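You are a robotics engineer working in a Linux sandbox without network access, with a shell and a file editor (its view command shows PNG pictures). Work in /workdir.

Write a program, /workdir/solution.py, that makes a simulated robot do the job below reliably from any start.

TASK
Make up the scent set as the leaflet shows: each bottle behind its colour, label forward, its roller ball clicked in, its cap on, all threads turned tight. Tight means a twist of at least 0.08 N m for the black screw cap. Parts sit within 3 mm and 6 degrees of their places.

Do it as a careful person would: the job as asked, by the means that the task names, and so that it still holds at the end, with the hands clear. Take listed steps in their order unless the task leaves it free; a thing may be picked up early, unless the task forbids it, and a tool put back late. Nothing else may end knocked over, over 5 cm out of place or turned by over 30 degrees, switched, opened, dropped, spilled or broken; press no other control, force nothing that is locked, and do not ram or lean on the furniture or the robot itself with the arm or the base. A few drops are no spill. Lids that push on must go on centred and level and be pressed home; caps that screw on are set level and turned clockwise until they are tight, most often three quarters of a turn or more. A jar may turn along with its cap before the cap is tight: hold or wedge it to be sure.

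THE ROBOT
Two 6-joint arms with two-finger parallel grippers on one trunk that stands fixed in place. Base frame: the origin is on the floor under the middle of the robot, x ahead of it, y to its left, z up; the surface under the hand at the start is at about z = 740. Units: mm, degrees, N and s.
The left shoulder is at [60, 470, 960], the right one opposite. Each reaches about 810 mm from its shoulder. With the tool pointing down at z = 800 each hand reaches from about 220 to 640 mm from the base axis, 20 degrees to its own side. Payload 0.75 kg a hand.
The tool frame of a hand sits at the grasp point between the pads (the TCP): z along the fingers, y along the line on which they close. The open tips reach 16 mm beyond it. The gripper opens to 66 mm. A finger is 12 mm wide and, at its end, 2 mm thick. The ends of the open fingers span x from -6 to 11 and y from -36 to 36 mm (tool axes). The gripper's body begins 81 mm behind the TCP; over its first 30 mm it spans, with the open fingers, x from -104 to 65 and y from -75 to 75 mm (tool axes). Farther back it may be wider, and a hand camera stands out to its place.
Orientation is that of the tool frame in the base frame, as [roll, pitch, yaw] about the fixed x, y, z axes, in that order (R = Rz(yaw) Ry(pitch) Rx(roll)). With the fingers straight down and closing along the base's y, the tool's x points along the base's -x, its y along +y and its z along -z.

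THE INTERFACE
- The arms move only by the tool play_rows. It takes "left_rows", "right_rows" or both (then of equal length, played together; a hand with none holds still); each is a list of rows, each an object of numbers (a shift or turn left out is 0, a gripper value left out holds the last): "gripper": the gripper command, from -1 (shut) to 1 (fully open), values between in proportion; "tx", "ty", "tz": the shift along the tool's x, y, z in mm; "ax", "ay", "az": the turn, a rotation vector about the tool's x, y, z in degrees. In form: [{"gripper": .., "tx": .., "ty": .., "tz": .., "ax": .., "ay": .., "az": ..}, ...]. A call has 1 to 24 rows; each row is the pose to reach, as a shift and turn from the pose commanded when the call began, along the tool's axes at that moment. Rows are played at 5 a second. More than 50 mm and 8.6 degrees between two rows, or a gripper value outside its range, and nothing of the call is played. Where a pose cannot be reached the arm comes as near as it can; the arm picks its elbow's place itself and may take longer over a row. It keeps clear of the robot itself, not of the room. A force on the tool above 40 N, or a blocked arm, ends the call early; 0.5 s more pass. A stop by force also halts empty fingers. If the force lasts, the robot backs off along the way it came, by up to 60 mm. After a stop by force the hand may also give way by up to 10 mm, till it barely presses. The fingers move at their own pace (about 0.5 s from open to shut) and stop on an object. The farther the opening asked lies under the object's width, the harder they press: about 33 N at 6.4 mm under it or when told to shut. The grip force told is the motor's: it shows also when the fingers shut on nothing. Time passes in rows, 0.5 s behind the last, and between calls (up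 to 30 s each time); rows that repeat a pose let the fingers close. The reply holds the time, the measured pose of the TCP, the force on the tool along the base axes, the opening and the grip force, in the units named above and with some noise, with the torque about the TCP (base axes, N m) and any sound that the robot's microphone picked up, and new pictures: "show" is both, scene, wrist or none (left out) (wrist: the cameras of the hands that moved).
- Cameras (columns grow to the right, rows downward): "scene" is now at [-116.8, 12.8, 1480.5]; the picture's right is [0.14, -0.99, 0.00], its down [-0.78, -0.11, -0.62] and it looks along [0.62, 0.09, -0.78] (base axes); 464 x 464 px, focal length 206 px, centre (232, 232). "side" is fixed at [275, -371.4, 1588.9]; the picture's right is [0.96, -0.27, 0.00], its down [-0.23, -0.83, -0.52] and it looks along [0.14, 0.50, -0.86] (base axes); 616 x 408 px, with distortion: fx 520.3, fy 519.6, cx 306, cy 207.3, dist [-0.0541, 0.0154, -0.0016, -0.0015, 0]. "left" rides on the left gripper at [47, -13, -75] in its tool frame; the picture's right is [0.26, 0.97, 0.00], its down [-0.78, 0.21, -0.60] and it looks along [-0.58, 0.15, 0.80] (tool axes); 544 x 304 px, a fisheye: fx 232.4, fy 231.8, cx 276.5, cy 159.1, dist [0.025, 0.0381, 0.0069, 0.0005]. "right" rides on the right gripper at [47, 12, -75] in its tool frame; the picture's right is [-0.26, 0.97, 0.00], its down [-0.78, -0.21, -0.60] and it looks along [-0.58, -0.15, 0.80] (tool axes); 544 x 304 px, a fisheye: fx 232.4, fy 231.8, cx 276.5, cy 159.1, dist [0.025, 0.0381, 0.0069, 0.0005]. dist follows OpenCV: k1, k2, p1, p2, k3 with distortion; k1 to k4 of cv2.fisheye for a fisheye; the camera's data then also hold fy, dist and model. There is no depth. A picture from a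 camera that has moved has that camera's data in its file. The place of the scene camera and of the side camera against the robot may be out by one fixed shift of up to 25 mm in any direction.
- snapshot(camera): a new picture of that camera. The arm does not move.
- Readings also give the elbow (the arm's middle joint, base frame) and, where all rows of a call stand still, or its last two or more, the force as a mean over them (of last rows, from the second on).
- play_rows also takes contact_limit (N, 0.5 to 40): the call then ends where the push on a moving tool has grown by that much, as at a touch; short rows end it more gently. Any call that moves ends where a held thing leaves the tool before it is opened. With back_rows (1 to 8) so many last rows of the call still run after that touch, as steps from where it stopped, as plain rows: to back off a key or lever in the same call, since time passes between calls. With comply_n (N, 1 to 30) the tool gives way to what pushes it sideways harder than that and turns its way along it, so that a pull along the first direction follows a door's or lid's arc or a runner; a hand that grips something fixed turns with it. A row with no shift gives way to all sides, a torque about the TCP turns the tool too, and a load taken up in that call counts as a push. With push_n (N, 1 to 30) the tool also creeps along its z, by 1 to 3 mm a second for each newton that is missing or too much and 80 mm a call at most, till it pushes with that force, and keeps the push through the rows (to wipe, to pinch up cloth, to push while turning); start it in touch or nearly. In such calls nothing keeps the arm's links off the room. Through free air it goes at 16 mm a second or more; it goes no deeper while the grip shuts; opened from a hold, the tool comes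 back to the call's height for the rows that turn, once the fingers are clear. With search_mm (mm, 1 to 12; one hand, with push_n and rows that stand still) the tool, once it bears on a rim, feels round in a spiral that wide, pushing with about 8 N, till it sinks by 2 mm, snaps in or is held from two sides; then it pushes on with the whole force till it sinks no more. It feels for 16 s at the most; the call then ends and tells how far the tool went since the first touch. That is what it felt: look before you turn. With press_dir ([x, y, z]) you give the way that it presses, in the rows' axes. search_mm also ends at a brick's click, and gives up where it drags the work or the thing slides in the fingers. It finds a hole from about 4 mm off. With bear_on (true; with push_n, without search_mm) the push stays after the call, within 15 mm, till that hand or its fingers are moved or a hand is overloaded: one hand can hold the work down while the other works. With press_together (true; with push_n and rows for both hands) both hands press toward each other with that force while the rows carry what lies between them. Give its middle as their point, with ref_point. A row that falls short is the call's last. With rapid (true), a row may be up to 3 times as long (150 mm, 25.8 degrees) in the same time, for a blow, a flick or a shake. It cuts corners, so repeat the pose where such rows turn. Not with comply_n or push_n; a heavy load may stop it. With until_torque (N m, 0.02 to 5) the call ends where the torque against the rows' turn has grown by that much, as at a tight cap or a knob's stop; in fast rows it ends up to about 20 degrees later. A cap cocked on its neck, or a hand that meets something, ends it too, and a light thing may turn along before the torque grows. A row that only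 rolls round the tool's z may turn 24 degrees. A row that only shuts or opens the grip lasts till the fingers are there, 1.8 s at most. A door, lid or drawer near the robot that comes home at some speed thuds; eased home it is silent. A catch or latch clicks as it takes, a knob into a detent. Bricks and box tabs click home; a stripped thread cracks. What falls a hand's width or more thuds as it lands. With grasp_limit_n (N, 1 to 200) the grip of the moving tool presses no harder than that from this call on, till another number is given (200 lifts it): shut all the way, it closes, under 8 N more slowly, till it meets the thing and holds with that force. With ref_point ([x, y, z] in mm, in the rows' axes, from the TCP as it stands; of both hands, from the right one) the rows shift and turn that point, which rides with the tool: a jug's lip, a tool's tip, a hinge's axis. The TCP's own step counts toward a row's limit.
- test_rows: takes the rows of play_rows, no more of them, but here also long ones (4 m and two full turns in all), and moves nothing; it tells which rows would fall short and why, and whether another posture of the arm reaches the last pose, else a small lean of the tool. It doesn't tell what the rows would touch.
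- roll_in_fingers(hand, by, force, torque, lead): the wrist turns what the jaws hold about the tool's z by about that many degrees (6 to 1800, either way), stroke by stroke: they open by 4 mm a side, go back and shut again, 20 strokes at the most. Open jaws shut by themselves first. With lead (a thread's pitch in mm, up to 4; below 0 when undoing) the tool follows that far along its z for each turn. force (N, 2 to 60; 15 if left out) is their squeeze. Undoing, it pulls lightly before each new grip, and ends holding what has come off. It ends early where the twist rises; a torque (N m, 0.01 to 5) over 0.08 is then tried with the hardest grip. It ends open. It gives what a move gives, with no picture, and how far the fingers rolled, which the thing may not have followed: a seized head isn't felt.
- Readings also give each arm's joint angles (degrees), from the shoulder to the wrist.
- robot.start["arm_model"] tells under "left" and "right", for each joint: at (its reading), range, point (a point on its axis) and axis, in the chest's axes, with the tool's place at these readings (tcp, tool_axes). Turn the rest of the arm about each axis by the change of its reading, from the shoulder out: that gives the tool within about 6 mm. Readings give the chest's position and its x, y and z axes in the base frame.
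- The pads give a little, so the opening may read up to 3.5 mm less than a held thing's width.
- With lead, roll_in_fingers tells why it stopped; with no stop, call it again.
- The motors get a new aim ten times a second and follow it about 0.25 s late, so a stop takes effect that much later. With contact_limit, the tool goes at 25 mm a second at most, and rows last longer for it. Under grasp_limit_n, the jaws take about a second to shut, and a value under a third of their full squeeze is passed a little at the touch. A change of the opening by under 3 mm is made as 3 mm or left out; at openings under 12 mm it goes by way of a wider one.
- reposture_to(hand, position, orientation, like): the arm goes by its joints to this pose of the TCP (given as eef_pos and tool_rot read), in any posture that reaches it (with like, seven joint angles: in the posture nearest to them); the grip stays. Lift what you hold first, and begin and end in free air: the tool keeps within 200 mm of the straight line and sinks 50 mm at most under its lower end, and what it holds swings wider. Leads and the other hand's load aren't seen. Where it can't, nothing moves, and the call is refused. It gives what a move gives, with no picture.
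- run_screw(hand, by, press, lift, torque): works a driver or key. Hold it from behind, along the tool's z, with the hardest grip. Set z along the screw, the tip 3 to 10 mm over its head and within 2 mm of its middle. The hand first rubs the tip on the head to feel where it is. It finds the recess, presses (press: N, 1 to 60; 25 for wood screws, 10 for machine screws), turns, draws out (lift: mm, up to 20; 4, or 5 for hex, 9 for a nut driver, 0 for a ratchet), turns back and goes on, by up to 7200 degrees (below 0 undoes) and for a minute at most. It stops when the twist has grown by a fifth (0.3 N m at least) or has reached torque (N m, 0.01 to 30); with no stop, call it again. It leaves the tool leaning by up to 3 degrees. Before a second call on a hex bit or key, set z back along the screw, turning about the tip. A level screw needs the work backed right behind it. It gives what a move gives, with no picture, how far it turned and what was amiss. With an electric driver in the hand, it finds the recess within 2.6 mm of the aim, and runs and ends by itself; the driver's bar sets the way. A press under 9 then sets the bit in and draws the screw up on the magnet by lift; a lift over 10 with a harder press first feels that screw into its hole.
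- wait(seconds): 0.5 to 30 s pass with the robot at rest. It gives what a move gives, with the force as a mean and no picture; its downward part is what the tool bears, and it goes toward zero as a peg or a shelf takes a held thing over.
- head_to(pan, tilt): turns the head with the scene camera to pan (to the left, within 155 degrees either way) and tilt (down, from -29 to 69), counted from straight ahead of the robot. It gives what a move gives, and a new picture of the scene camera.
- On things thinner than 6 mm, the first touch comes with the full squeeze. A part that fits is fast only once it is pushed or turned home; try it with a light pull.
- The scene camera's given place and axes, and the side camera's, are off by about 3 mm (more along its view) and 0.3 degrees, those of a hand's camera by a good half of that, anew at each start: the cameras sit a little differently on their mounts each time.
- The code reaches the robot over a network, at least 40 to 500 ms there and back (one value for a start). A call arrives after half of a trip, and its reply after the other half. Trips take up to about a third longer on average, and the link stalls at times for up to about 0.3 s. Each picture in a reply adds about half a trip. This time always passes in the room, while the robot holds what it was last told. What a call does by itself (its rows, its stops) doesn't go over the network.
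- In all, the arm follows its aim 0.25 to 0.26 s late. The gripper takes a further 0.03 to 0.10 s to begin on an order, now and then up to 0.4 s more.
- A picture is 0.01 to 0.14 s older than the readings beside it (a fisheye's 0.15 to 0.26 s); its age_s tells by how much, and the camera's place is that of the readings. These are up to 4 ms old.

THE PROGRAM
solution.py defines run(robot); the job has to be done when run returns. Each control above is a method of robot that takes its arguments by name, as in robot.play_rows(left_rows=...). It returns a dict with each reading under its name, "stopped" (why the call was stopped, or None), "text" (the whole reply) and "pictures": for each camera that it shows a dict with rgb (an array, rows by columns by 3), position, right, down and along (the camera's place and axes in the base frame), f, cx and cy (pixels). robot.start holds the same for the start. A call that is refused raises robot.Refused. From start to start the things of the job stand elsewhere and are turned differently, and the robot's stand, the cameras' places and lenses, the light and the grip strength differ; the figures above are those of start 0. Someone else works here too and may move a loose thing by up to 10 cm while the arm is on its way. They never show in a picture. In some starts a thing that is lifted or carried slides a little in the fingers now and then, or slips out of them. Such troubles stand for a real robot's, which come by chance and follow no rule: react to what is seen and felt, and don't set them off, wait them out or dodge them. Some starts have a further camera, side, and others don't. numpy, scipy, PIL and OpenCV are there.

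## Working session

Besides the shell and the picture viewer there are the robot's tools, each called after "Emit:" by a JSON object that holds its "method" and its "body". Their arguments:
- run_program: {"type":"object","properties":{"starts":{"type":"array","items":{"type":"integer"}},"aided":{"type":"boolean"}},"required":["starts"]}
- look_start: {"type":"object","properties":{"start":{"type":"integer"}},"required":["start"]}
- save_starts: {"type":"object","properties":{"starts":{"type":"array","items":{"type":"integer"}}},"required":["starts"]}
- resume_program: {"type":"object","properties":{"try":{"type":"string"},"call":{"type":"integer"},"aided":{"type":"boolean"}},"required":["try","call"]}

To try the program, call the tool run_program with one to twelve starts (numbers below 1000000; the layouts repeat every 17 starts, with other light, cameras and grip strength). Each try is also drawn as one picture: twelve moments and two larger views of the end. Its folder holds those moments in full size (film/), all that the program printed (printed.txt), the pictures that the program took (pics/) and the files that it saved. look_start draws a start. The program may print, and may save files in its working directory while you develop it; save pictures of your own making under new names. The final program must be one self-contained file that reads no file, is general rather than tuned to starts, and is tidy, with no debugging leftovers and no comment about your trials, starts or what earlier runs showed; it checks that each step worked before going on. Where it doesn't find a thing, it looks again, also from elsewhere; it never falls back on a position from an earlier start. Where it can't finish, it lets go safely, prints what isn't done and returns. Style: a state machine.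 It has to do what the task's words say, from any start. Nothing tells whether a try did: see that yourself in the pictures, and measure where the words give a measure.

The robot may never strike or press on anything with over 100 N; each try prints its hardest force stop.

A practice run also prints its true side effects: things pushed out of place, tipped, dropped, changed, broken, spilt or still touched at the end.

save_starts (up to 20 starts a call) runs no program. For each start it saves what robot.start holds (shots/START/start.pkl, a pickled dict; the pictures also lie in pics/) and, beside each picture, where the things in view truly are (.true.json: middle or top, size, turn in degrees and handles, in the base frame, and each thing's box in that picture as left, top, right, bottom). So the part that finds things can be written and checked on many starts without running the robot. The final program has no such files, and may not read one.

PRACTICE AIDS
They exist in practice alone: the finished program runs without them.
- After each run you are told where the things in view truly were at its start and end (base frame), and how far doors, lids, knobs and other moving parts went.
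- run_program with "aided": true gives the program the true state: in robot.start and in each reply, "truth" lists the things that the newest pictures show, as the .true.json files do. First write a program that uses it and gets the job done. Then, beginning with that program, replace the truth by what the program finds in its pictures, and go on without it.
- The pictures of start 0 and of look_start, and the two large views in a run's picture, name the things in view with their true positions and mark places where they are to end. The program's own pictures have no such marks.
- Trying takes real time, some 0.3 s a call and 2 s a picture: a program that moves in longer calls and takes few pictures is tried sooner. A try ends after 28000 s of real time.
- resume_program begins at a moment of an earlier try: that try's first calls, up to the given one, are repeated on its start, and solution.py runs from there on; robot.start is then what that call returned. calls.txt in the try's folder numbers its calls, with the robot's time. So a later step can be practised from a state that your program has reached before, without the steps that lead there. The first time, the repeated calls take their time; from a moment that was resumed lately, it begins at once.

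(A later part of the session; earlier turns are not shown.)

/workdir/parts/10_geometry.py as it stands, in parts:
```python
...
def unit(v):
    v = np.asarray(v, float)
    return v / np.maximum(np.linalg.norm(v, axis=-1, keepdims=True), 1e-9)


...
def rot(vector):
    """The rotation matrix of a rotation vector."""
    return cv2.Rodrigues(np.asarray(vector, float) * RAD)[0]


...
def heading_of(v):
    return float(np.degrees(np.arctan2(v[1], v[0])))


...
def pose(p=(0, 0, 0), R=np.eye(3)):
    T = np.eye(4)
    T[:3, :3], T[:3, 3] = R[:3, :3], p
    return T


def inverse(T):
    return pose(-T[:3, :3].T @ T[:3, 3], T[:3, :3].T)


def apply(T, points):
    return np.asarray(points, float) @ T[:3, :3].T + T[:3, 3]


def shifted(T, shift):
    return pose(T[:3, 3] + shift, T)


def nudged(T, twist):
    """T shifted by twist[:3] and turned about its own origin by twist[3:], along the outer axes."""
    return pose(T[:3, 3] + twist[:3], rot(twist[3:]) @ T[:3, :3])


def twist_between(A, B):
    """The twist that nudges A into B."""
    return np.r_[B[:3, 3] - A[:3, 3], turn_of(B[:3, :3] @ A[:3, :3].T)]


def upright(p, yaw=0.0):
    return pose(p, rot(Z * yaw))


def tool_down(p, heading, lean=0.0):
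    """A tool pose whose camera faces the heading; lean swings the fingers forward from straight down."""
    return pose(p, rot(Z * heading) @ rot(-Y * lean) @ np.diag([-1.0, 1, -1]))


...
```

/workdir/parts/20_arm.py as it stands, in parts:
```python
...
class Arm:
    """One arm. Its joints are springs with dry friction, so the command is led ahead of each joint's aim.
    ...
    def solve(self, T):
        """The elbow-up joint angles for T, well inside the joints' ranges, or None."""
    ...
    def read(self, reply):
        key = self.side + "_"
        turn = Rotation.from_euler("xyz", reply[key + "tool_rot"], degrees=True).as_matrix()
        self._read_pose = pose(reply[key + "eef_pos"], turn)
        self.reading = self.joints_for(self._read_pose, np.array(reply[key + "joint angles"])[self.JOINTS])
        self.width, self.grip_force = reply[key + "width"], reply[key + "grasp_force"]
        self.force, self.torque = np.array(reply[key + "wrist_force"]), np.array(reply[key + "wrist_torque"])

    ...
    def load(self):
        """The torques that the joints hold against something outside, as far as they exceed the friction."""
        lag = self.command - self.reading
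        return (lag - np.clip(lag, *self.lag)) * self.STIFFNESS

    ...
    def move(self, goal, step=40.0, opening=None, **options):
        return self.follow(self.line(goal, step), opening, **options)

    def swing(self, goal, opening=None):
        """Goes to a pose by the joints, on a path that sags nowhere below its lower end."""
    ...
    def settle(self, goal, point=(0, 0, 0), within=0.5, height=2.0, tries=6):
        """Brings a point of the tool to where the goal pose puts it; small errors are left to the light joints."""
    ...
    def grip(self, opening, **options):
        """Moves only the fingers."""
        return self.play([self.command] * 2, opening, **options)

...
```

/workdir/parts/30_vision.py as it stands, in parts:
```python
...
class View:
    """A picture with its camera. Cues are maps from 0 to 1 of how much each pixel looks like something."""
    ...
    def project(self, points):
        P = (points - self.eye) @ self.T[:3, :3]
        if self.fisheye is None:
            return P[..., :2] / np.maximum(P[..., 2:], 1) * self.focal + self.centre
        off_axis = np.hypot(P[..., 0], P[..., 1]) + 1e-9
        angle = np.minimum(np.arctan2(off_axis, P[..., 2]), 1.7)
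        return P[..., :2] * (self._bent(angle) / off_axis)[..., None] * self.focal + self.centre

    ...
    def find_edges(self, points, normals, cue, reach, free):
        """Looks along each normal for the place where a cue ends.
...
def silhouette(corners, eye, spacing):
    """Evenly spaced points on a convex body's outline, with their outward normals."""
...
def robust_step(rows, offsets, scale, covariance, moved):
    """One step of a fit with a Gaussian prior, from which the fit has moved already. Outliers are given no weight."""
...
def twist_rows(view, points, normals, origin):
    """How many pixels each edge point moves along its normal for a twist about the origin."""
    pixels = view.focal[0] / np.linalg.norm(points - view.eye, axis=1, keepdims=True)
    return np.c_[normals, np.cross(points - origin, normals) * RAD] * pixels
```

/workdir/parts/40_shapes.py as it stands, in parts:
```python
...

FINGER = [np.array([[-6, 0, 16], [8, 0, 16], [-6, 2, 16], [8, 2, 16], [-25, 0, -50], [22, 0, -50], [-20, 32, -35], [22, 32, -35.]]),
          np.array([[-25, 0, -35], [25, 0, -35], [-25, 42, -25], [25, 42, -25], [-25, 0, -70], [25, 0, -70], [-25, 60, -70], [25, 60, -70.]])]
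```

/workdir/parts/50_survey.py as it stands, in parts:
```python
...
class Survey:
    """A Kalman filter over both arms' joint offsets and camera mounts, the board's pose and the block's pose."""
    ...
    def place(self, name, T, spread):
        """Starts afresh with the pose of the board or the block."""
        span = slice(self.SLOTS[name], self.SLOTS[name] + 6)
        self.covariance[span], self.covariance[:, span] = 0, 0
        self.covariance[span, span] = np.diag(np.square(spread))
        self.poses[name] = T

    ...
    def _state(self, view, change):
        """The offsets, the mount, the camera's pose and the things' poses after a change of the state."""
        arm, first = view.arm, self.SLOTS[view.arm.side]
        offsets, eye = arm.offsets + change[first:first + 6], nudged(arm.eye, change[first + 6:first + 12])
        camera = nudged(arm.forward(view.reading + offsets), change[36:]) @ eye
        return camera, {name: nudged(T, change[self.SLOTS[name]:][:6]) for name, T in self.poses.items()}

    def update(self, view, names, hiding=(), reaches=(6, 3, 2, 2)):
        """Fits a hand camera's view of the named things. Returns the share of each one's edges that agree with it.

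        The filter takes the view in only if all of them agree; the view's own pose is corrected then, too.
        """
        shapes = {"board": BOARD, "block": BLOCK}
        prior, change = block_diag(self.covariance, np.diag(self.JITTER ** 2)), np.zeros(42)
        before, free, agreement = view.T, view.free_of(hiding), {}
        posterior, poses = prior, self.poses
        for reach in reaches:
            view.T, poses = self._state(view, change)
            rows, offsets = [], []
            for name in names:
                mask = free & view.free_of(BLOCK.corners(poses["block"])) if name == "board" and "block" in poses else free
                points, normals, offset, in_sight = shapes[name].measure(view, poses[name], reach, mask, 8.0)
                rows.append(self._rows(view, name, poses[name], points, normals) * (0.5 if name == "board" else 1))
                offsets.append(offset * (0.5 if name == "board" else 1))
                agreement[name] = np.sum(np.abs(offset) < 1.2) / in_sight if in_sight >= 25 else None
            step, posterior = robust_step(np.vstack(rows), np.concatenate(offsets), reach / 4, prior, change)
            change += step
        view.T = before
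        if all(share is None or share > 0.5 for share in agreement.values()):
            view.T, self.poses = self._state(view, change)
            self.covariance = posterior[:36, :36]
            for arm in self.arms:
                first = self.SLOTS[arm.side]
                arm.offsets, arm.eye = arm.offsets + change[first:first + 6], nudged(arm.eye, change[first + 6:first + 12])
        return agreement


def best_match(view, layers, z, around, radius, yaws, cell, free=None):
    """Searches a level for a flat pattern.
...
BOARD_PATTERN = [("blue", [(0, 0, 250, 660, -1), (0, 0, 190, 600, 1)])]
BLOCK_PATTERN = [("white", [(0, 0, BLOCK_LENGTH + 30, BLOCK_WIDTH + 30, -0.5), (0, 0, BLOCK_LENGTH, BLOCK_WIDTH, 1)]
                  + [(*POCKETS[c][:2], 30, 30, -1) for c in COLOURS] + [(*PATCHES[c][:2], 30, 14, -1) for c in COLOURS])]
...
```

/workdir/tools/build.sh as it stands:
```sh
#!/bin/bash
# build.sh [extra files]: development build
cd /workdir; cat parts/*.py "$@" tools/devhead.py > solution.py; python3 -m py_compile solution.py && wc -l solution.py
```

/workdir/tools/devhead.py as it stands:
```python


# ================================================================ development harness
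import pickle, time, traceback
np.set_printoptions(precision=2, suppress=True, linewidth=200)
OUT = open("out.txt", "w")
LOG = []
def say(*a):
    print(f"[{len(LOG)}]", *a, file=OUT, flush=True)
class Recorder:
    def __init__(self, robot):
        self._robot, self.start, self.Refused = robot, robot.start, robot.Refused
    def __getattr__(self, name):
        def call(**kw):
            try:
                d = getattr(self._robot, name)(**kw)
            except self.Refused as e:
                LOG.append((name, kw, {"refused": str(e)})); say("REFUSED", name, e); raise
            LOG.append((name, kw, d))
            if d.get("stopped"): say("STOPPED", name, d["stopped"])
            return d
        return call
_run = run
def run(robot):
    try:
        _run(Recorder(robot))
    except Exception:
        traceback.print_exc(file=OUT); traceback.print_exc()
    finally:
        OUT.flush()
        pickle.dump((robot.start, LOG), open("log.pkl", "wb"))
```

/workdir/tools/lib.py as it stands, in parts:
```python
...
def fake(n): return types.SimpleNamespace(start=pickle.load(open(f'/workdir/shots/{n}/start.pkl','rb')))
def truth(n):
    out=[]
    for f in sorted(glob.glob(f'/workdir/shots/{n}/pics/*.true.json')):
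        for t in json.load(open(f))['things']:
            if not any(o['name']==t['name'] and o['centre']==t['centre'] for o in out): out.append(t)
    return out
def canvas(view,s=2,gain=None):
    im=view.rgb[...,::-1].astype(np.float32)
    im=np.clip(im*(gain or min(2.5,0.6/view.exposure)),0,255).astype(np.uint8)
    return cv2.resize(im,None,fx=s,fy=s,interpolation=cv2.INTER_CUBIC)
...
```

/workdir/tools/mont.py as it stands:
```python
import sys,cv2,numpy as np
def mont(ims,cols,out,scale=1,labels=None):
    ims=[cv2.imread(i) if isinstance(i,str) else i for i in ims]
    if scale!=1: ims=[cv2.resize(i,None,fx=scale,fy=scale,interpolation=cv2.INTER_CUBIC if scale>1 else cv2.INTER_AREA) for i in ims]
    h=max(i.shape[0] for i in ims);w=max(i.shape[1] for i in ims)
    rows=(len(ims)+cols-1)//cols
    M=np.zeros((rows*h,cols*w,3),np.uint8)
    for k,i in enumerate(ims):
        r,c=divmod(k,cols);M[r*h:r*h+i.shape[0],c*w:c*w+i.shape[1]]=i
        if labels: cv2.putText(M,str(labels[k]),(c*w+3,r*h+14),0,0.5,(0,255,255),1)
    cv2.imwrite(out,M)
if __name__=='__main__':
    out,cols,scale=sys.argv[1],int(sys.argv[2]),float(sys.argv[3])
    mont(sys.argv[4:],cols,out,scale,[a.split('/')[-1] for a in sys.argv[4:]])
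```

View /workdir/v/a.png

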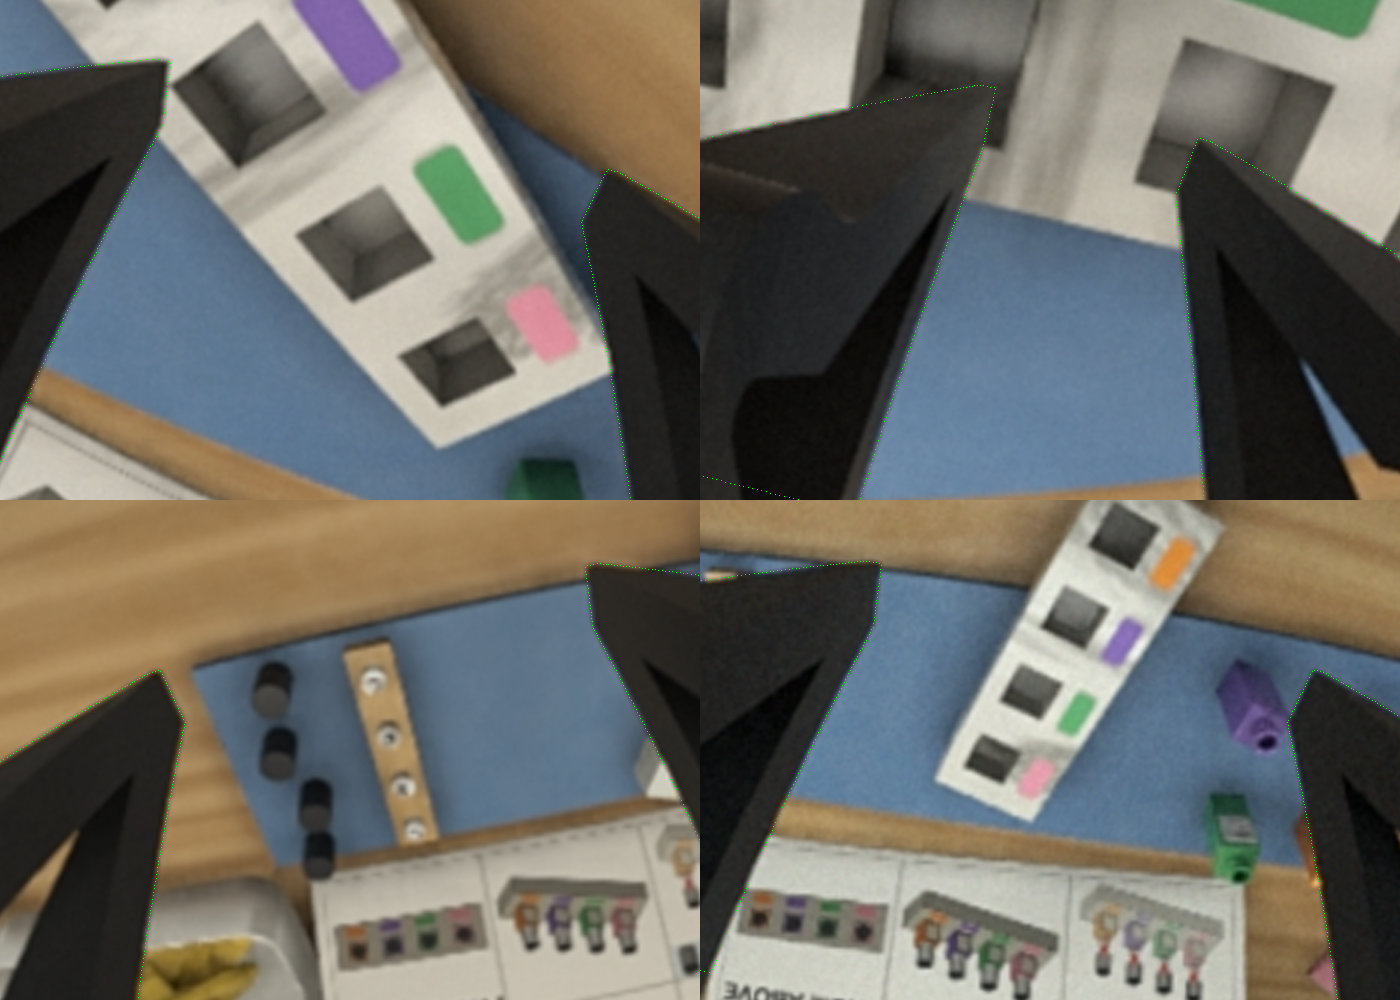

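```bash
cd /workdir; python3 - <<'EOF'
exec(open('/workdir/tools/lib.py').read())
r=fake(0)
for s in('left','right'):
    a=Arm(r,s);print(apply(inverse(a._tool),a._points[5]),a._axes[5]@a._tool[:3,:3],a.mount[:3,3])
for n in(14,4,6,9,10,13,15):
    print(n)
    for t in truth(n):
        if t['tilt']>20 and t['name'][:5] in('rolle','black') or n==14: print('  ',t['name'],t['centre'],t['size'],t['yaw'],t['tilt'],t['foot_top_z'])
EOF
python3 - <<'EOF'
import re
s=open('/workdir/parts/40_shapes.py').read()
i=s.index('FINGER = ')
s=s[:i]+'''FINGER = [np.array([[x, y, z] for z, xs, ys in ((16.5, (-2.1, 7.9), (0, 2)), (-34.5, (-20, 18.3), (4.8, 23.6)))
                    for x in xs for y in ys]),  # from the inner face of the tip, which lies on y = 0
          np.array([[x, y, z] for z, xs, ys in ((-34.5, (-20, 26), (4.8, 27)), (-44, (-24, 32), (5.5, 30)), (-68, (-32, 40), (7, 32)))
                    for x in xs for y in ys])]
'''
open('/workdir/parts/40_shapes.py','w').write(s)
EOF
cat > tools/t_mask.py <<'EOF'
exec(open('/workdir/tools/lib.py').read())
st,log=pickle.load(open(glob.glob('/workdir/runs/007*/log.pkl')[0],'rb'))
a=Arm(types.SimpleNamespace(start=st),'left');a.eye=nudged(a.eye,np.r_[-2.3,.9,.1,0,0,0]);ims=[]
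for i,(n,kw,d) in enumerate(log):
    if 'time' in d: a.read(d);continue
    if i+1 in(14,17,20,23,26,59):
        v=View(d['pictures']['left'],a);im=canvas(v,1);im[cv2.morphologyEx(v.free,cv2.MORPH_GRADIENT,np.ones((2,2)))>0]=(0,255,0);ims.append(im)
mont(ims,2,'v/a.png')
EOF
python3 tools/t_mask.py
```

```text
[  0.07   0.05 -95.01] [-0.  0. -1.] [ 47.11 -13.34 -75.16]
[  0.    -0.03 -94.91] [0. 0. 1.] [ 46.75  11.84 -75.46]
14
   marble tester block [396.0, 85.0, 769.0] [232.0, 72.0, 34.0] -130.0 2 [748.0, 789.0]
   pink scent bottle [418.0, 311.0, 790.0] [28.0, 28.0, 75.0] -93.0 0 [753.0, 828.0]
   green scent bottle [519.0, 241.0, 790.0] [28.0, 28.0, 75.0] -85.0 0 [753.0, 828.0]
   purple scent bottle [417.0, 236.0, 790.0] [28.0, 28.0, 75.0] 41.0 0 [753.0, 828.0]
   orange scent bottle [504.0, 322.0, 790.0] [28.0, 28.0, 75.0] -158.0 0 [753.0, 828.0]
   roller ball [394.0, -83.0, 761.0] [16.0, 16.0, 24.0] 141.0 90 [751.0, 771.0]
   black screw cap [396.0, -178.0, 769.0] [25.0, 25.0, 33.0] -90.0 0 [753.0, 786.0]
   roller ball [450.0, -113.0, 768.0] [16.0, 16.0, 24.0] -90.0 0 [756.0, 780.0]
   black screw cap [446.0, -190.0, 769.0] [25.0, 25.0, 33.0] -90.0 0 [753.0, 786.0]
   roller ball [494.0, -114.0, 768.0] [16.0, 16.0, 24.0] -90.0 0 [756.0, 780.0]
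   black screw cap [496.0, -179.0, 769.0] [25.0, 25.0, 33.0] -90.0 0 [753.0, 786.0]
   roller ball [538.0, -114.0, 768.0] [16.0, 16.0, 24.0] -90.0 0 [756.0, 780.0]
   black screw cap [546.0, -191.0, 769.0] [25.0, 25.0, 33.0] -90.0 0 [753.0, 786.0]
   blue work board [473.0, 66.0, 752.0] [600.0, 190.0, 24.0] -90.0 0 [740.0, 764.0]
   scent set leaflet [698.0, 42.0, 873.0] [420.0, 193.0, 265.0] -95.0 0 [740.0, 1005.0]
4
   black screw cap [407.0, -158.0, 765.0] [25.0, 25.0, 33.0] 68.0 91 [750.0, 781.0]
   black screw cap [472.0, -178.0, 766.0] [25.0, 25.0, 33.0] 131.0 90 [749.0, 782.0]
6
   black screw cap [431.0, -153.0, 765.0] [25.0, 25.0, 33.0] -122.0 90 [753.0, 778.0]
   black screw cap [484.0, -159.0, 765.0] [25.0, 25.0, 33.0] 80.0 90 [753.0, 778.0]
9
   black screw cap [383.0, -155.0, 765.0] [25.0, 25.0, 33.0] -171.0 90 [753.0, 778.0]
10
   black screw cap [520.0, -205.0, 765.0] [25.0, 25.0, 33.0] -153.0 90 [753.0, 778.0]Traceback (most recent call last):
  File "<stdin>", line 8, in <module>
KeyError: 'tilt'
```

View /workdir/v/a.png

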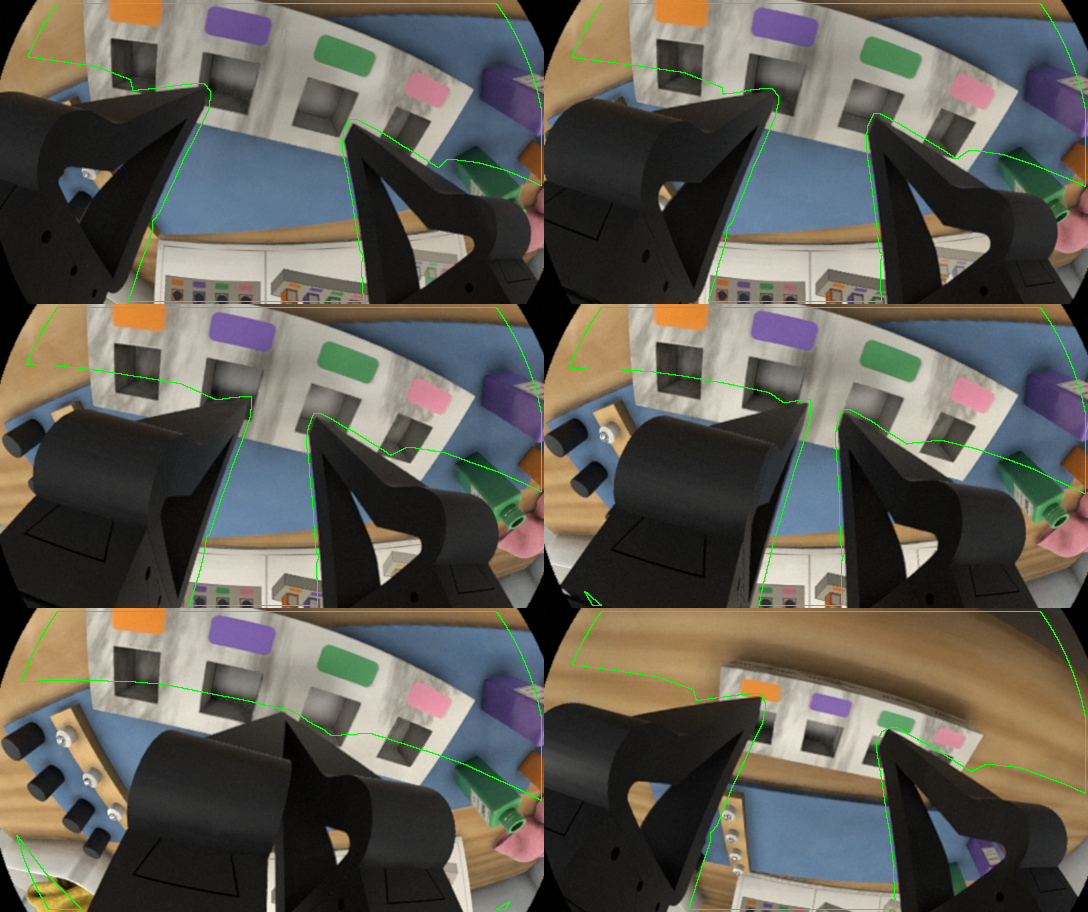

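```bash
cd /workdir; sed -i 's/((-34.5, (-20, 26), (4.8, 27)), (-44, (-24, 32), (5.5, 30)), (-68, (-32, 40), (7, 32)))/((-34.5, (-20, 18.3), (4.8, 23.6)), (-43, (-23, 24), (5.5, 27)), (-66, (-31, 28), (7, 28)))/' parts/40_shapes.py
cat > /tmp/t.py <<'EOF'
exec(open('/workdir/tools/lib.py').read())
for n in(5,9):
    log=pickle.load(open(f'runs/004_start{n}/log.pkl','rb'))
    r=fake(n);arms={s:Arm(r,s) for s in('left','right')};S=Survey(list(arms.values()))
    tr={t['name'].split()[0]:t for t in truth(n)}
    S.place('block',upright(np.r_[tr['marble']['centre'][:2],787],tr['marble']['yaw']),[15,15,1,3,3,4])
    cnt={'left':0,'right':0}
    for e in log:
        a=arms[e['side']]
        if 'time' in e['d']: a.read(e['d']);continue
        if e['tag']!='pose':continue
        cnt[a.side]+=1
        ag=S.update(View(e['d']['pictures'][a.side],a),['block'],reaches=(24,12,6,3,2,2) if cnt[a.side]<3 else (8,4,2,2))
    for a in arms.values(): print(n,a.side,twist_between(a.mount,a.eye),np.sqrt(np.diag(S.covariance))[S.SLOTS[a.side]:][:12],a.mount[:3,3])
EOF
python3 /tmp/t.py
```

```text
5 left [-1.73  0.88 -0.06 -0.04  0.   -0.02] [0.09 0.15 0.17 0.09 0.13 0.23 0.19 0.25 0.59 0.07 0.06 0.2 ] [ 47.07 -13.61 -75.43]
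5 right [-0.05  0.79  0.83  0.13 -0.05  0.  ] [0.06 0.19 0.24 0.11 0.17 0.24 0.2  0.23 0.74 0.06 0.06 0.2 ] [ 46.58  11.73 -75.89]
9 left [ 0.66  0.38 -1.79  0.07  0.   -0.01] [0.06 0.13 0.14 0.09 0.12 0.22 0.19 0.24 0.58 0.06 0.06 0.2 ] [ 46.91 -13.54 -75.16]
9 right [ 1.3   1.5  -0.97  0.18  0.09 -0.01] [0.05 0.16 0.17 0.07 0.11 0.22 0.2  0.25 0.75 0.06 0.07 0.2 ] [ 46.63  11.92 -75.67]
```

```bash
cd /workdir; python3 - <<'EOF'
s=open('/workdir/parts/40_shapes.py').read()
i=s.index('FINGER = ')
s=s[:i]+'''

def taper(*sections):
    return np.array([[x, y, z] for z, xs, ys in sections for x in xs for y in ys], float)


FINGER = [taper((16, (-1.5, 8.5), (0, 2)), (-35, (-19.4, 18.9), (4.8, 23.6))),  # tool axes; y from the tip's inner face
          taper((-35, (-19.4, 18.9), (4.8, 23.6)), (-43, (-23, 25), (5.5, 27)), (-66, (-31, 29), (7, 28)))]
'''
open('/workdir/parts/40_shapes.py','w').write(s)
s=open('/workdir/parts/50_survey.py').read()
s=s.replace('''            view.T, self.poses = self._state(view, change)
            self.covariance = posterior[:36, :36]
            for arm in self.arms:
                first = self.SLOTS[arm.side]
                arm.offsets, arm.eye = arm.offsets + change[first:first + 6], nudged(arm.eye, change[first + 6:first + 12])
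        return agreement
''','''            self._accept(view, change, posterior)
        return agreement

    def see_fingers(self, view):
        """Learns how the camera sits on its mount from where it sees the empty fingers."""
        arm, first = view.arm, self.SLOTS[view.arm.side] + 6
        prior, change = block_diag(self.covariance, np.diag(self.JITTER ** 2)), np.zeros(42)
        for reach in (10, 6, 3, 2):
            view.T = nudged(arm.eye, change[first:first + 6])
            outlines = [silhouette((FINGER[0] + Y * view.width / 2) * [1, side, 1], view.eye, 3.0) for side in (-1, 1)]
            points, normals = map(np.vstack, zip(*outlines))
            offsets, _, found = view.find_edges(points, normals, "black", reach, np.ones_like(view.free))
            found &= points[:, 2] > -28
            rows = np.zeros((found.sum(), 42))
            rows[:, first:first + 6] = -twist_rows(view, points[found], normals[found], view.eye)
            step, posterior = robust_step(rows * 0.3, offsets[found] * 0.3, reach / 10, prior, change)
            change += step
        self._accept(view, change, posterior)

    def _accept(self, view, change, posterior):
        view.T, self.poses = self._state(view, change)
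        self.covariance = posterior[:36, :36]
        for arm in self.arms:
            first = self.SLOTS[arm.side]
            arm.offsets, arm.eye = arm.offsets + change[first:first + 6], nudged(arm.eye, change[first + 6:first + 12])
''')
open('/workdir/parts/50_survey.py','w').write(s)
EOF
cat > exp/common.py <<'EOF'
KEEP = []
def look(robot, arm, tag=None):
    d = robot.snapshot(camera=arm.side)
    v = View(d["pictures"][arm.side], arm)
    v.truth = d.get("truth")
    if tag: KEEP.append(dict(tag=tag, picture=d["pictures"][arm.side], T=v.T.copy(), tool=v.tool, width=arm.width, truth=d.get("truth"), side=arm.side)); pickle.dump(KEEP, open("keep.pkl", "wb"))
    return v

def facing(arm, point, offset, heading, lean=0.0):
    out = unit((point - arm.shoulder) * [1, 1, 0])
    for extra in range(0, 46, 3):
        R = rot(np.cross(out, Z) * extra) @ tool_down(point, heading, lean)[:3, :3]
        T = pose(point - R @ offset, R)
        if arm.solve(T) is not None: return T

def azimuth(arm, p): return heading_of(p - arm.shoulder)

def calibrate(robot):
    L, R = Arm(robot, "left"), Arm(robot, "right")
    S = Survey([L, R])
    for a in (L, R): S.see_fingers(View(robot.start["pictures"][a.side], a)); say(twist_between(a.mount, a.eye))
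    v = View(robot.start["pictures"]["scene"])
    B, sc = best_match(v, BOARD_PATTERN, 753, (480, 70), 200, np.arange(-30, 31, 2), 6)
    K, s2 = best_match(v, BLOCK_PATTERN, 787, (430, 70), 230, np.arange(0, 360, 5), 4)
    S.place("board", B, [15, 15, .3, .1, .1, 2]); S.place("block", K, [15, 15, 2, 3, 3, 4])
    R.swing(tool_down([330, -330, 1000], 0))
    for a in (L, R):
        for i, (h, d, lean) in enumerate([(0, 160, 0), (-70, 110, 0), (70, 100, 0), (0, 110, 30)]):
            p = S.poses["block"][:3, 3]
            goal = facing(a, p, np.array([-20, 0, d]), azimuth(a, p) + h, lean)
            a.swing(goal)
            ag = S.update(look(robot, a), ["block", "board"], reaches=(24, 12, 6, 3, 2, 2) if i < 2 else (8, 4, 2, 2))
            say(ag, a.offsets, S.poses["block"][:3, 3])
        a.swing(tool_down([330, 330 * a.sign, 1000], 0))
    return L, R, S

def things(d, name): return [t for t in d["truth"] if name in t["name"]]
EOF
cat > exp/e5.py <<'EOF'
def run(robot):
    L, R, S = calibrate(robot)
    gauge = (S.poses["block"][:3, 3] - things(robot.start, "marble")[0]["centre"]) * [1, 1, 0]
    say("gauge", gauge)
    def tour(a, p, tag, specs):
        for h, d, lean in specs:
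            T = facing(a, p, np.array([-5, 0, d]), azimuth(a, p) + h, lean)
            a.swing(shifted(T, Z * 15)); a.move(T); look(robot, a, tag)
        a.move(shifted(a.T, Z * 50))
    def trial(a, p, h, depth, tag, w):
        G = tool_down(p - Z * depth, h)
        a.swing(shifted(G, Z * 70), w); a.move(shifted(G, Z * 30)); a.settle(shifted(G, Z * 30), height=1); look(robot, a, tag + " over")
        a.move(G, 10); a.settle(G, height=1); look(robot, a, tag + " at")
        a.grip(0); a.grip(0); say(tag, "width", a.width, a.grip_force, twist_between(G, a.T)); look(robot, a, tag + " shut")
        a.move(shifted(G, Z * 50), 10); look(robot, a, tag + " lifted"); say(a.width, a.force)
        a.move(shifted(G, Z * 20), 10); a.settle(shifted(G, Z * 20)); a.move(G, 4); a.grip(w); a.grip(w)
        a.move(shifted(G, Z * 70), 20); look(robot, a, tag + " back")
        a.grip(66)
    b = things(robot.start, "pink")[0]; p = np.array(b["centre"]) + gauge
    L.swing(tool_down(p + Z * 150, 0))
    tour(L, p + Z * 25, "bottle", [(0, 45, 0), (0, 45, 45), (40, 45, 40), (-40, 45, 40), (0, 60, -20)])
    trial(L, p + Z * 38, b["yaw"] + 90, 22, "bottle", 46)
    L.swing(tool_down([330, 330, 1000], 0))
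    r = [np.array(t["centre"]) + gauge for t in things(robot.start, "roller")]
    c = [np.array(t["centre"]) + gauge for t in things(robot.start, "cap")]
    say(r, c)
    r = [np.array(x) + gauge for x in ([394, -83, 761], [450, -113, 768])]; c = np.array([396, -178, 769]) + gauge
    R.swing(tool_down(c + Z * 150, 30))
    tour(R, c, "cap", [(0, 55, 0), (0, 55, 40), (-40, 55, 40)])
    tour(R, r[1] + Z * 5, "roller", [(0, 45, 0), (0, 50, 35), (-50, 50, 35)])
    tour(R, r[0], "lying", [(0, 45, 0), (-60, 45, 0), (-110, 45, 0)])
    trial(R, c + Z * 17, 40, 4, "cap", 42)
    trial(R, r[1] + Z * 12, 0, -6, "roller", 32)
    R.swing(tool_down([330, -330, 1000], 0))
EOF
tools/build.sh exp/common.py exp/e5.py
```

```text
850 solution.py
```

Emit:
{"method": "run_program", "body": {"starts": [14], "aided": true}}

```text
start 14: the program ran to its end; ended at 12 s after 7 calls; force stops 0; side effects: none; picture: runs/008_start14/film.png
truly, at the start (base frame, mm): marble tester block middle [396.0, 85.0, 769.0], turned -130.0 degrees; pink scent bottle middle [418.0, 311.0, 790.0], turned -93.0 degrees; green scent bottle middle [519.0, 241.0, 790.0], turned -85.0 degrees; purple scent bottle middle [417.0, 236.0, 790.0], turned 41.0 degrees; orange scent bottle middle [504.0, 322.0, 790.0], turned -158.0 degrees; roller ball middle [394.0, -83.0, 761.0], turned 141.0 degrees; black screw cap middle [396.0, -178.0, 769.0], turned -90.0 degrees; roller ball middle [450.0, -113.0, 768.0], turned -90.0 degrees; black screw cap middle [446.0, -190.0, 769.0], turned -90.0 degrees; roller ball middle [494.0, -114.0, 768.0], turned -90.0 degrees; black screw cap middle [496.0, -179.0, 769.0], turned -90.0 degrees; roller ball middle [538.0, -114.0, 768.0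], turned -90.0 degrees; black screw cap middle [546.0, -191.0, 769.0], turned -90.0 degrees; blue work board middle [473.0, 66.0, 752.0], turned -90.0 degrees; scent set leaflet middle [698.0, 42.0, 873.0], turned -95.0 degrees
truly, at the end (base frame, mm): marble tester block middle [396.0, 85.0, 769.0], turned -130.0 degrees; pink scent bottle middle [418.0, 311.0, 790.0], turned -93.0 degrees; green scent bottle middle [519.0, 241.0, 790.0], turned -85.0 degrees; purple scent bottle middle [417.0, 236.0, 790.0], turned 41.0 degrees; orange scent bottle middle [504.0, 322.0, 790.0], turned -158.0 degrees; roller ball middle [394.0, -83.0, 761.0], turned 141.0 degrees; black screw cap middle [396.0, -178.0, 769.0], turned -90.0 degrees; roller ball middle [450.0, -113.0, 768.0], turned -90.0 degrees; black screw cap middle [446.0, -190.0, 769.0], turned -90.0 degrees; roller ball middle [494.0, -114.0, 768.0], turned -90.0 degrees; black screw cap middle [496.0, -179.0, 769.0], turned -90.0 degrees; roller ball middle [538.0, -114.0, 768.0], turned -90.0 degrees; black screw cap middle [546.0, -191.0, 769.0], turned -90.0 degrees; blue work board middle [473.0, 66.0, 752.0], turned -90.0 degrees; scent set leaflet middle [698.0, 42.0, 873.0], turned -95.0 degrees; yellow t-shirt middle [691.0, -400.0, 778.0], its own corners (two of the hem, then the upper outer ends) [[774.0, -392.0, 745.0], [703.0, -404.0, 745.0], [648.0, -297.0, 745.0], [749.0, -474.0, 745.0]], the middle of its top edge [607.0, -375.0, 747.0], 20% lying open
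Traceback (most recent call last):
  File "solution.py", line 845, in run
    _run(Recorder(robot))
    ~~~~^^^^^^^^^^^^^^^^^
  File "solution.py", line 787, in run
    L, R, S = calibrate(robot)
              ~~~~~~~~~^^^^^^^
  File "solution.py", line 779, in calibrate
    a.swing(goal)
    ~~~~~~~^^^^^^
  File "solution.py", line 294, in swing
    end = self.solve(goal)
  File "solution.py", line 164, in solve
    wrist = T[:3, 3] - T[:3, 2] * norm(self._tool[:3, 3] - self._points[4]) - self.shoulder
            ~^^^^^^^
TypeError: 'NoneType' object is not subscriptable
```

```bash
cd /workdir; python3 - <<'EOF'
s=open('exp/common.py').read()
s=s.replace("for extra in range(0, 46, 3):","for extra in list(range(0, 46, 3)) + list(range(-3, -46, -3)):")
open('exp/common.py','w').write(s)
s=open('exp/e5.py').read()
s=s.replace("a.swing(shifted(T, Z * 15)); a.move(T)","a.swing(T)")
open('exp/e5.py','w').write(s)
EOF
tools/build.sh exp/common.py exp/e5.py
```

```text
850 solution.py
```

Emit:
{"method": "run_program", "body": {"starts": [14], "aided": true}}

```text
start 14: the program ran to its end; ended at 165 s after 135 calls; force stops 0; side effects: none; picture: runs/009_start14/film.png
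truly, at the start (base frame, mm): marble tester block middle [396.0, 85.0, 769.0], turned -130.0 degrees; pink scent bottle middle [418.0, 311.0, 790.0], turned -93.0 degrees; green scent bottle middle [519.0, 241.0, 790.0], turned -85.0 degrees; purple scent bottle middle [417.0, 236.0, 790.0], turned 41.0 degrees; orange scent bottle middle [504.0, 322.0, 790.0], turned -158.0 degrees; roller ball middle [394.0, -83.0, 761.0], turned 141.0 degrees; black screw cap middle [396.0, -178.0, 769.0], turned -90.0 degrees; roller ball middle [450.0, -113.0, 768.0], turned -90.0 degrees; black screw cap middle [446.0, -190.0, 769.0], turned -90.0 degrees; roller ball middle [494.0, -114.0, 768.0], turned -90.0 degrees; black screw cap middle [496.0, -179.0, 769.0], turned -90.0 degrees; roller ball middle [538.0, -114.0, 768.0], turned -90.0 degrees; black screw cap middle [546.0, -191.0, 769.0], turned -90.0 degrees; blue work board middle [473.0, 66.0, 752.0], turned -90.0 degrees; scent set leaflet middle [698.0, 42.0, 873.0], turned -95.0 degrees
truly, at the end (base frame, mm): marble tester block middle [396.0, 85.0, 769.0], turned -130.0 degrees; pink scent bottle middle [417.0, 310.0, 791.0], turned -95.0 degrees; green scent bottle middle [519.0, 241.0, 790.0], turned -85.0 degrees; purple scent bottle middle [417.0, 236.0, 790.0], turned 41.0 degrees; orange scent bottle middle [504.0, 322.0, 790.0], turned -158.0 degrees; roller ball middle [394.0, -83.0, 761.0], turned 141.0 degrees; black screw cap middle [397.0, -179.0, 769.0], turned -91.0 degrees; roller ball middle [449.0, -113.0, 768.0], turned -98.0 degrees; black screw cap middle [446.0, -190.0, 769.0], turned -90.0 degrees; roller ball middle [494.0, -114.0, 768.0], turned -90.0 degrees; black screw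 cap middle [496.0, -179.0, 769.0], turned -90.0 degrees; roller ball middle [538.0, -114.0, 768.0], turned -90.0 degrees; black screw cap middle [546.0, -191.0, 769.0], turned -90.0 degrees; blue work board middle [473.0, 66.0, 752.0], turned -90.0 degrees; yellow t-shirt middle [691.0, -400.0, 778.0], its own corners (two of the hem, then the upper outer ends) [[774.0, -392.0, 745.0], [703.0, -404.0, 745.0], [648.0, -297.0, 745.0], [749.0, -474.0, 745.0]], the middle of its top edge [607.0, -375.0, 747.0], 20% lying open; towel middle [654.0, 502.0, 766.0], its own corners [[660.0, 409.0, 743.0], [716.0, 496.0, 743.0], [708.0, 614.0, 743.0], [601.0, 424.0, 773.0]], 20% lying open
```

```bash
cd /workdir; cat runs/009_start14/out.txt
```

```text
[0] [-0.76  1.03 -1.65 -0.01 -0.02 -0.05]
[0] [ 0.52  0.65 -1.18 -0.01  0.   -0.01]
[3] {'block': np.float64(0.9966216216216216), 'board': np.float64(0.76)} [ 1.17 -0.02  0.03 -4.14  0.92 -0.76] [395.96  92.87 786.81]
[5] {'block': np.float64(0.992831541218638), 'board': np.float64(0.8548387096774194)} [ 0.75 -0.06  0.16 -3.79  0.33 -1.79] [398.37  91.57 786.51]
[7] {'block': np.float64(0.9809160305343512), 'board': np.float64(0.7454545454545455)} [ 0.62 -0.12  0.14 -3.64  0.61 -2.05] [397.85  92.06 786.84]
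[9] {'block': np.float64(0.9965870307167235), 'board': np.float64(0.6756756756756757)} [ 0.73  0.03 -0.12 -3.55  0.66 -1.48] [397.64  90.41 786.56]
[12] {'block': np.float64(1.0), 'board': np.float64(0.6785714285714286)} [-0.69 -0.07 -0.05  0.99  2.12  0.49] [392.04  85.42 786.43]
[14] {'block': np.float64(0.9929824561403509), 'board': np.float64(0.4375)} [-0.69 -0.07 -0.05  0.99  2.12  0.49] [392.04  85.42 786.43]
[16] {'block': np.float64(0.920863309352518), 'board': np.float64(0.8688524590163934)} [-0.6  -0.04 -0.05  0.83  2.2   0.73] [391.54  84.98 786.24]
[18] {'block': np.float64(0.9964788732394366), 'board': np.float64(0.5915492957746479)} [-0.56 -0.03 -0.1   0.81  2.33  0.99] [391.09  84.77 786.23]
[19] gauge [-4.91 -0.23  0.  ]
[46] bottle width 27.1 28.3 [-0.33  0.47 -0.79 -0.27  0.25  0.52]
[49] 27.1 [ 1.9  0.  -8. ]
[63] [array([389.09, -83.23, 761.  ]), array([ 445.09, -113.23,  768.  ]), array([ 489.09, -114.23,  768.  ]), array([ 533.09, -114.23,  768.  ])] [array([ 391.09, -178.23,  769.  ]), array([ 441.09, -190.23,  769.  ]), array([ 491.09, -179.23,  769.  ]), array([ 541.09, -191.23,  769.  ])]
[95] cap width 23.5 27.4 [ 0.9  -0.04  0.63 -0.19  0.37 -0.09]
[98] 23.5 [ 1.3  1.  -8.2]
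[122] roller width 14.6 27.9 [-1.9  -1.03 -3.32 -0.54  0.51  0.27]
[125] 14.6 [ 2.1  2.1 -7. ]
```

```bash
cd /workdir; cat >> tools/lib.py <<'EOF'
def kept(run):
    out=[]
    for k in pickle.load(open(glob.glob(f'/workdir/runs/{run}*/keep.pkl')[0],'rb')):
        v=View(k['picture']);v.T=k['T'];v.tag=k['tag'];v.toolT=k['tool'];v.width=k['width'];v.truth=k['truth'];out.append(v)
    return out
def crop(im,view,P,half,s):
    c=((view.project(np.array(P,float))+.5)*s).astype(int)
    im=cv2.copyMakeBorder(im,600,600,600,600,0);return im[c[1]+600-half:c[1]+600+half,c[0]+600-half:c[0]+600+half].copy()
EOF
cat > /tmp/t.py <<'EOF'
exec(open('/workdir/tools/lib.py').read())
V=kept('009');ims=[];lab=[]
for v in V:
    if v.tag.startswith('bottle'):
        P=apply(v.toolT,[0,0,30 if v.tag=='bottle' else 10]);ims.append(crop(canvas(v,2),v,P,170,2));lab.append(v.tag)
mont(ims,5,'v/a.png',1,lab)
ims=[];lab=[]
for v in V:
    if not v.tag.startswith('bottle'):
        P=apply(v.toolT,[-3,0,48 if ' ' not in v.tag or 'over' in v.tag else 14]);ims.append(crop(canvas(v,3),v,P,150,3));lab.append(v.tag)
mont(ims,5,'v/b.png',1,lab)
EOF
python3 /tmp/t.py
```

```text
(no output)
```

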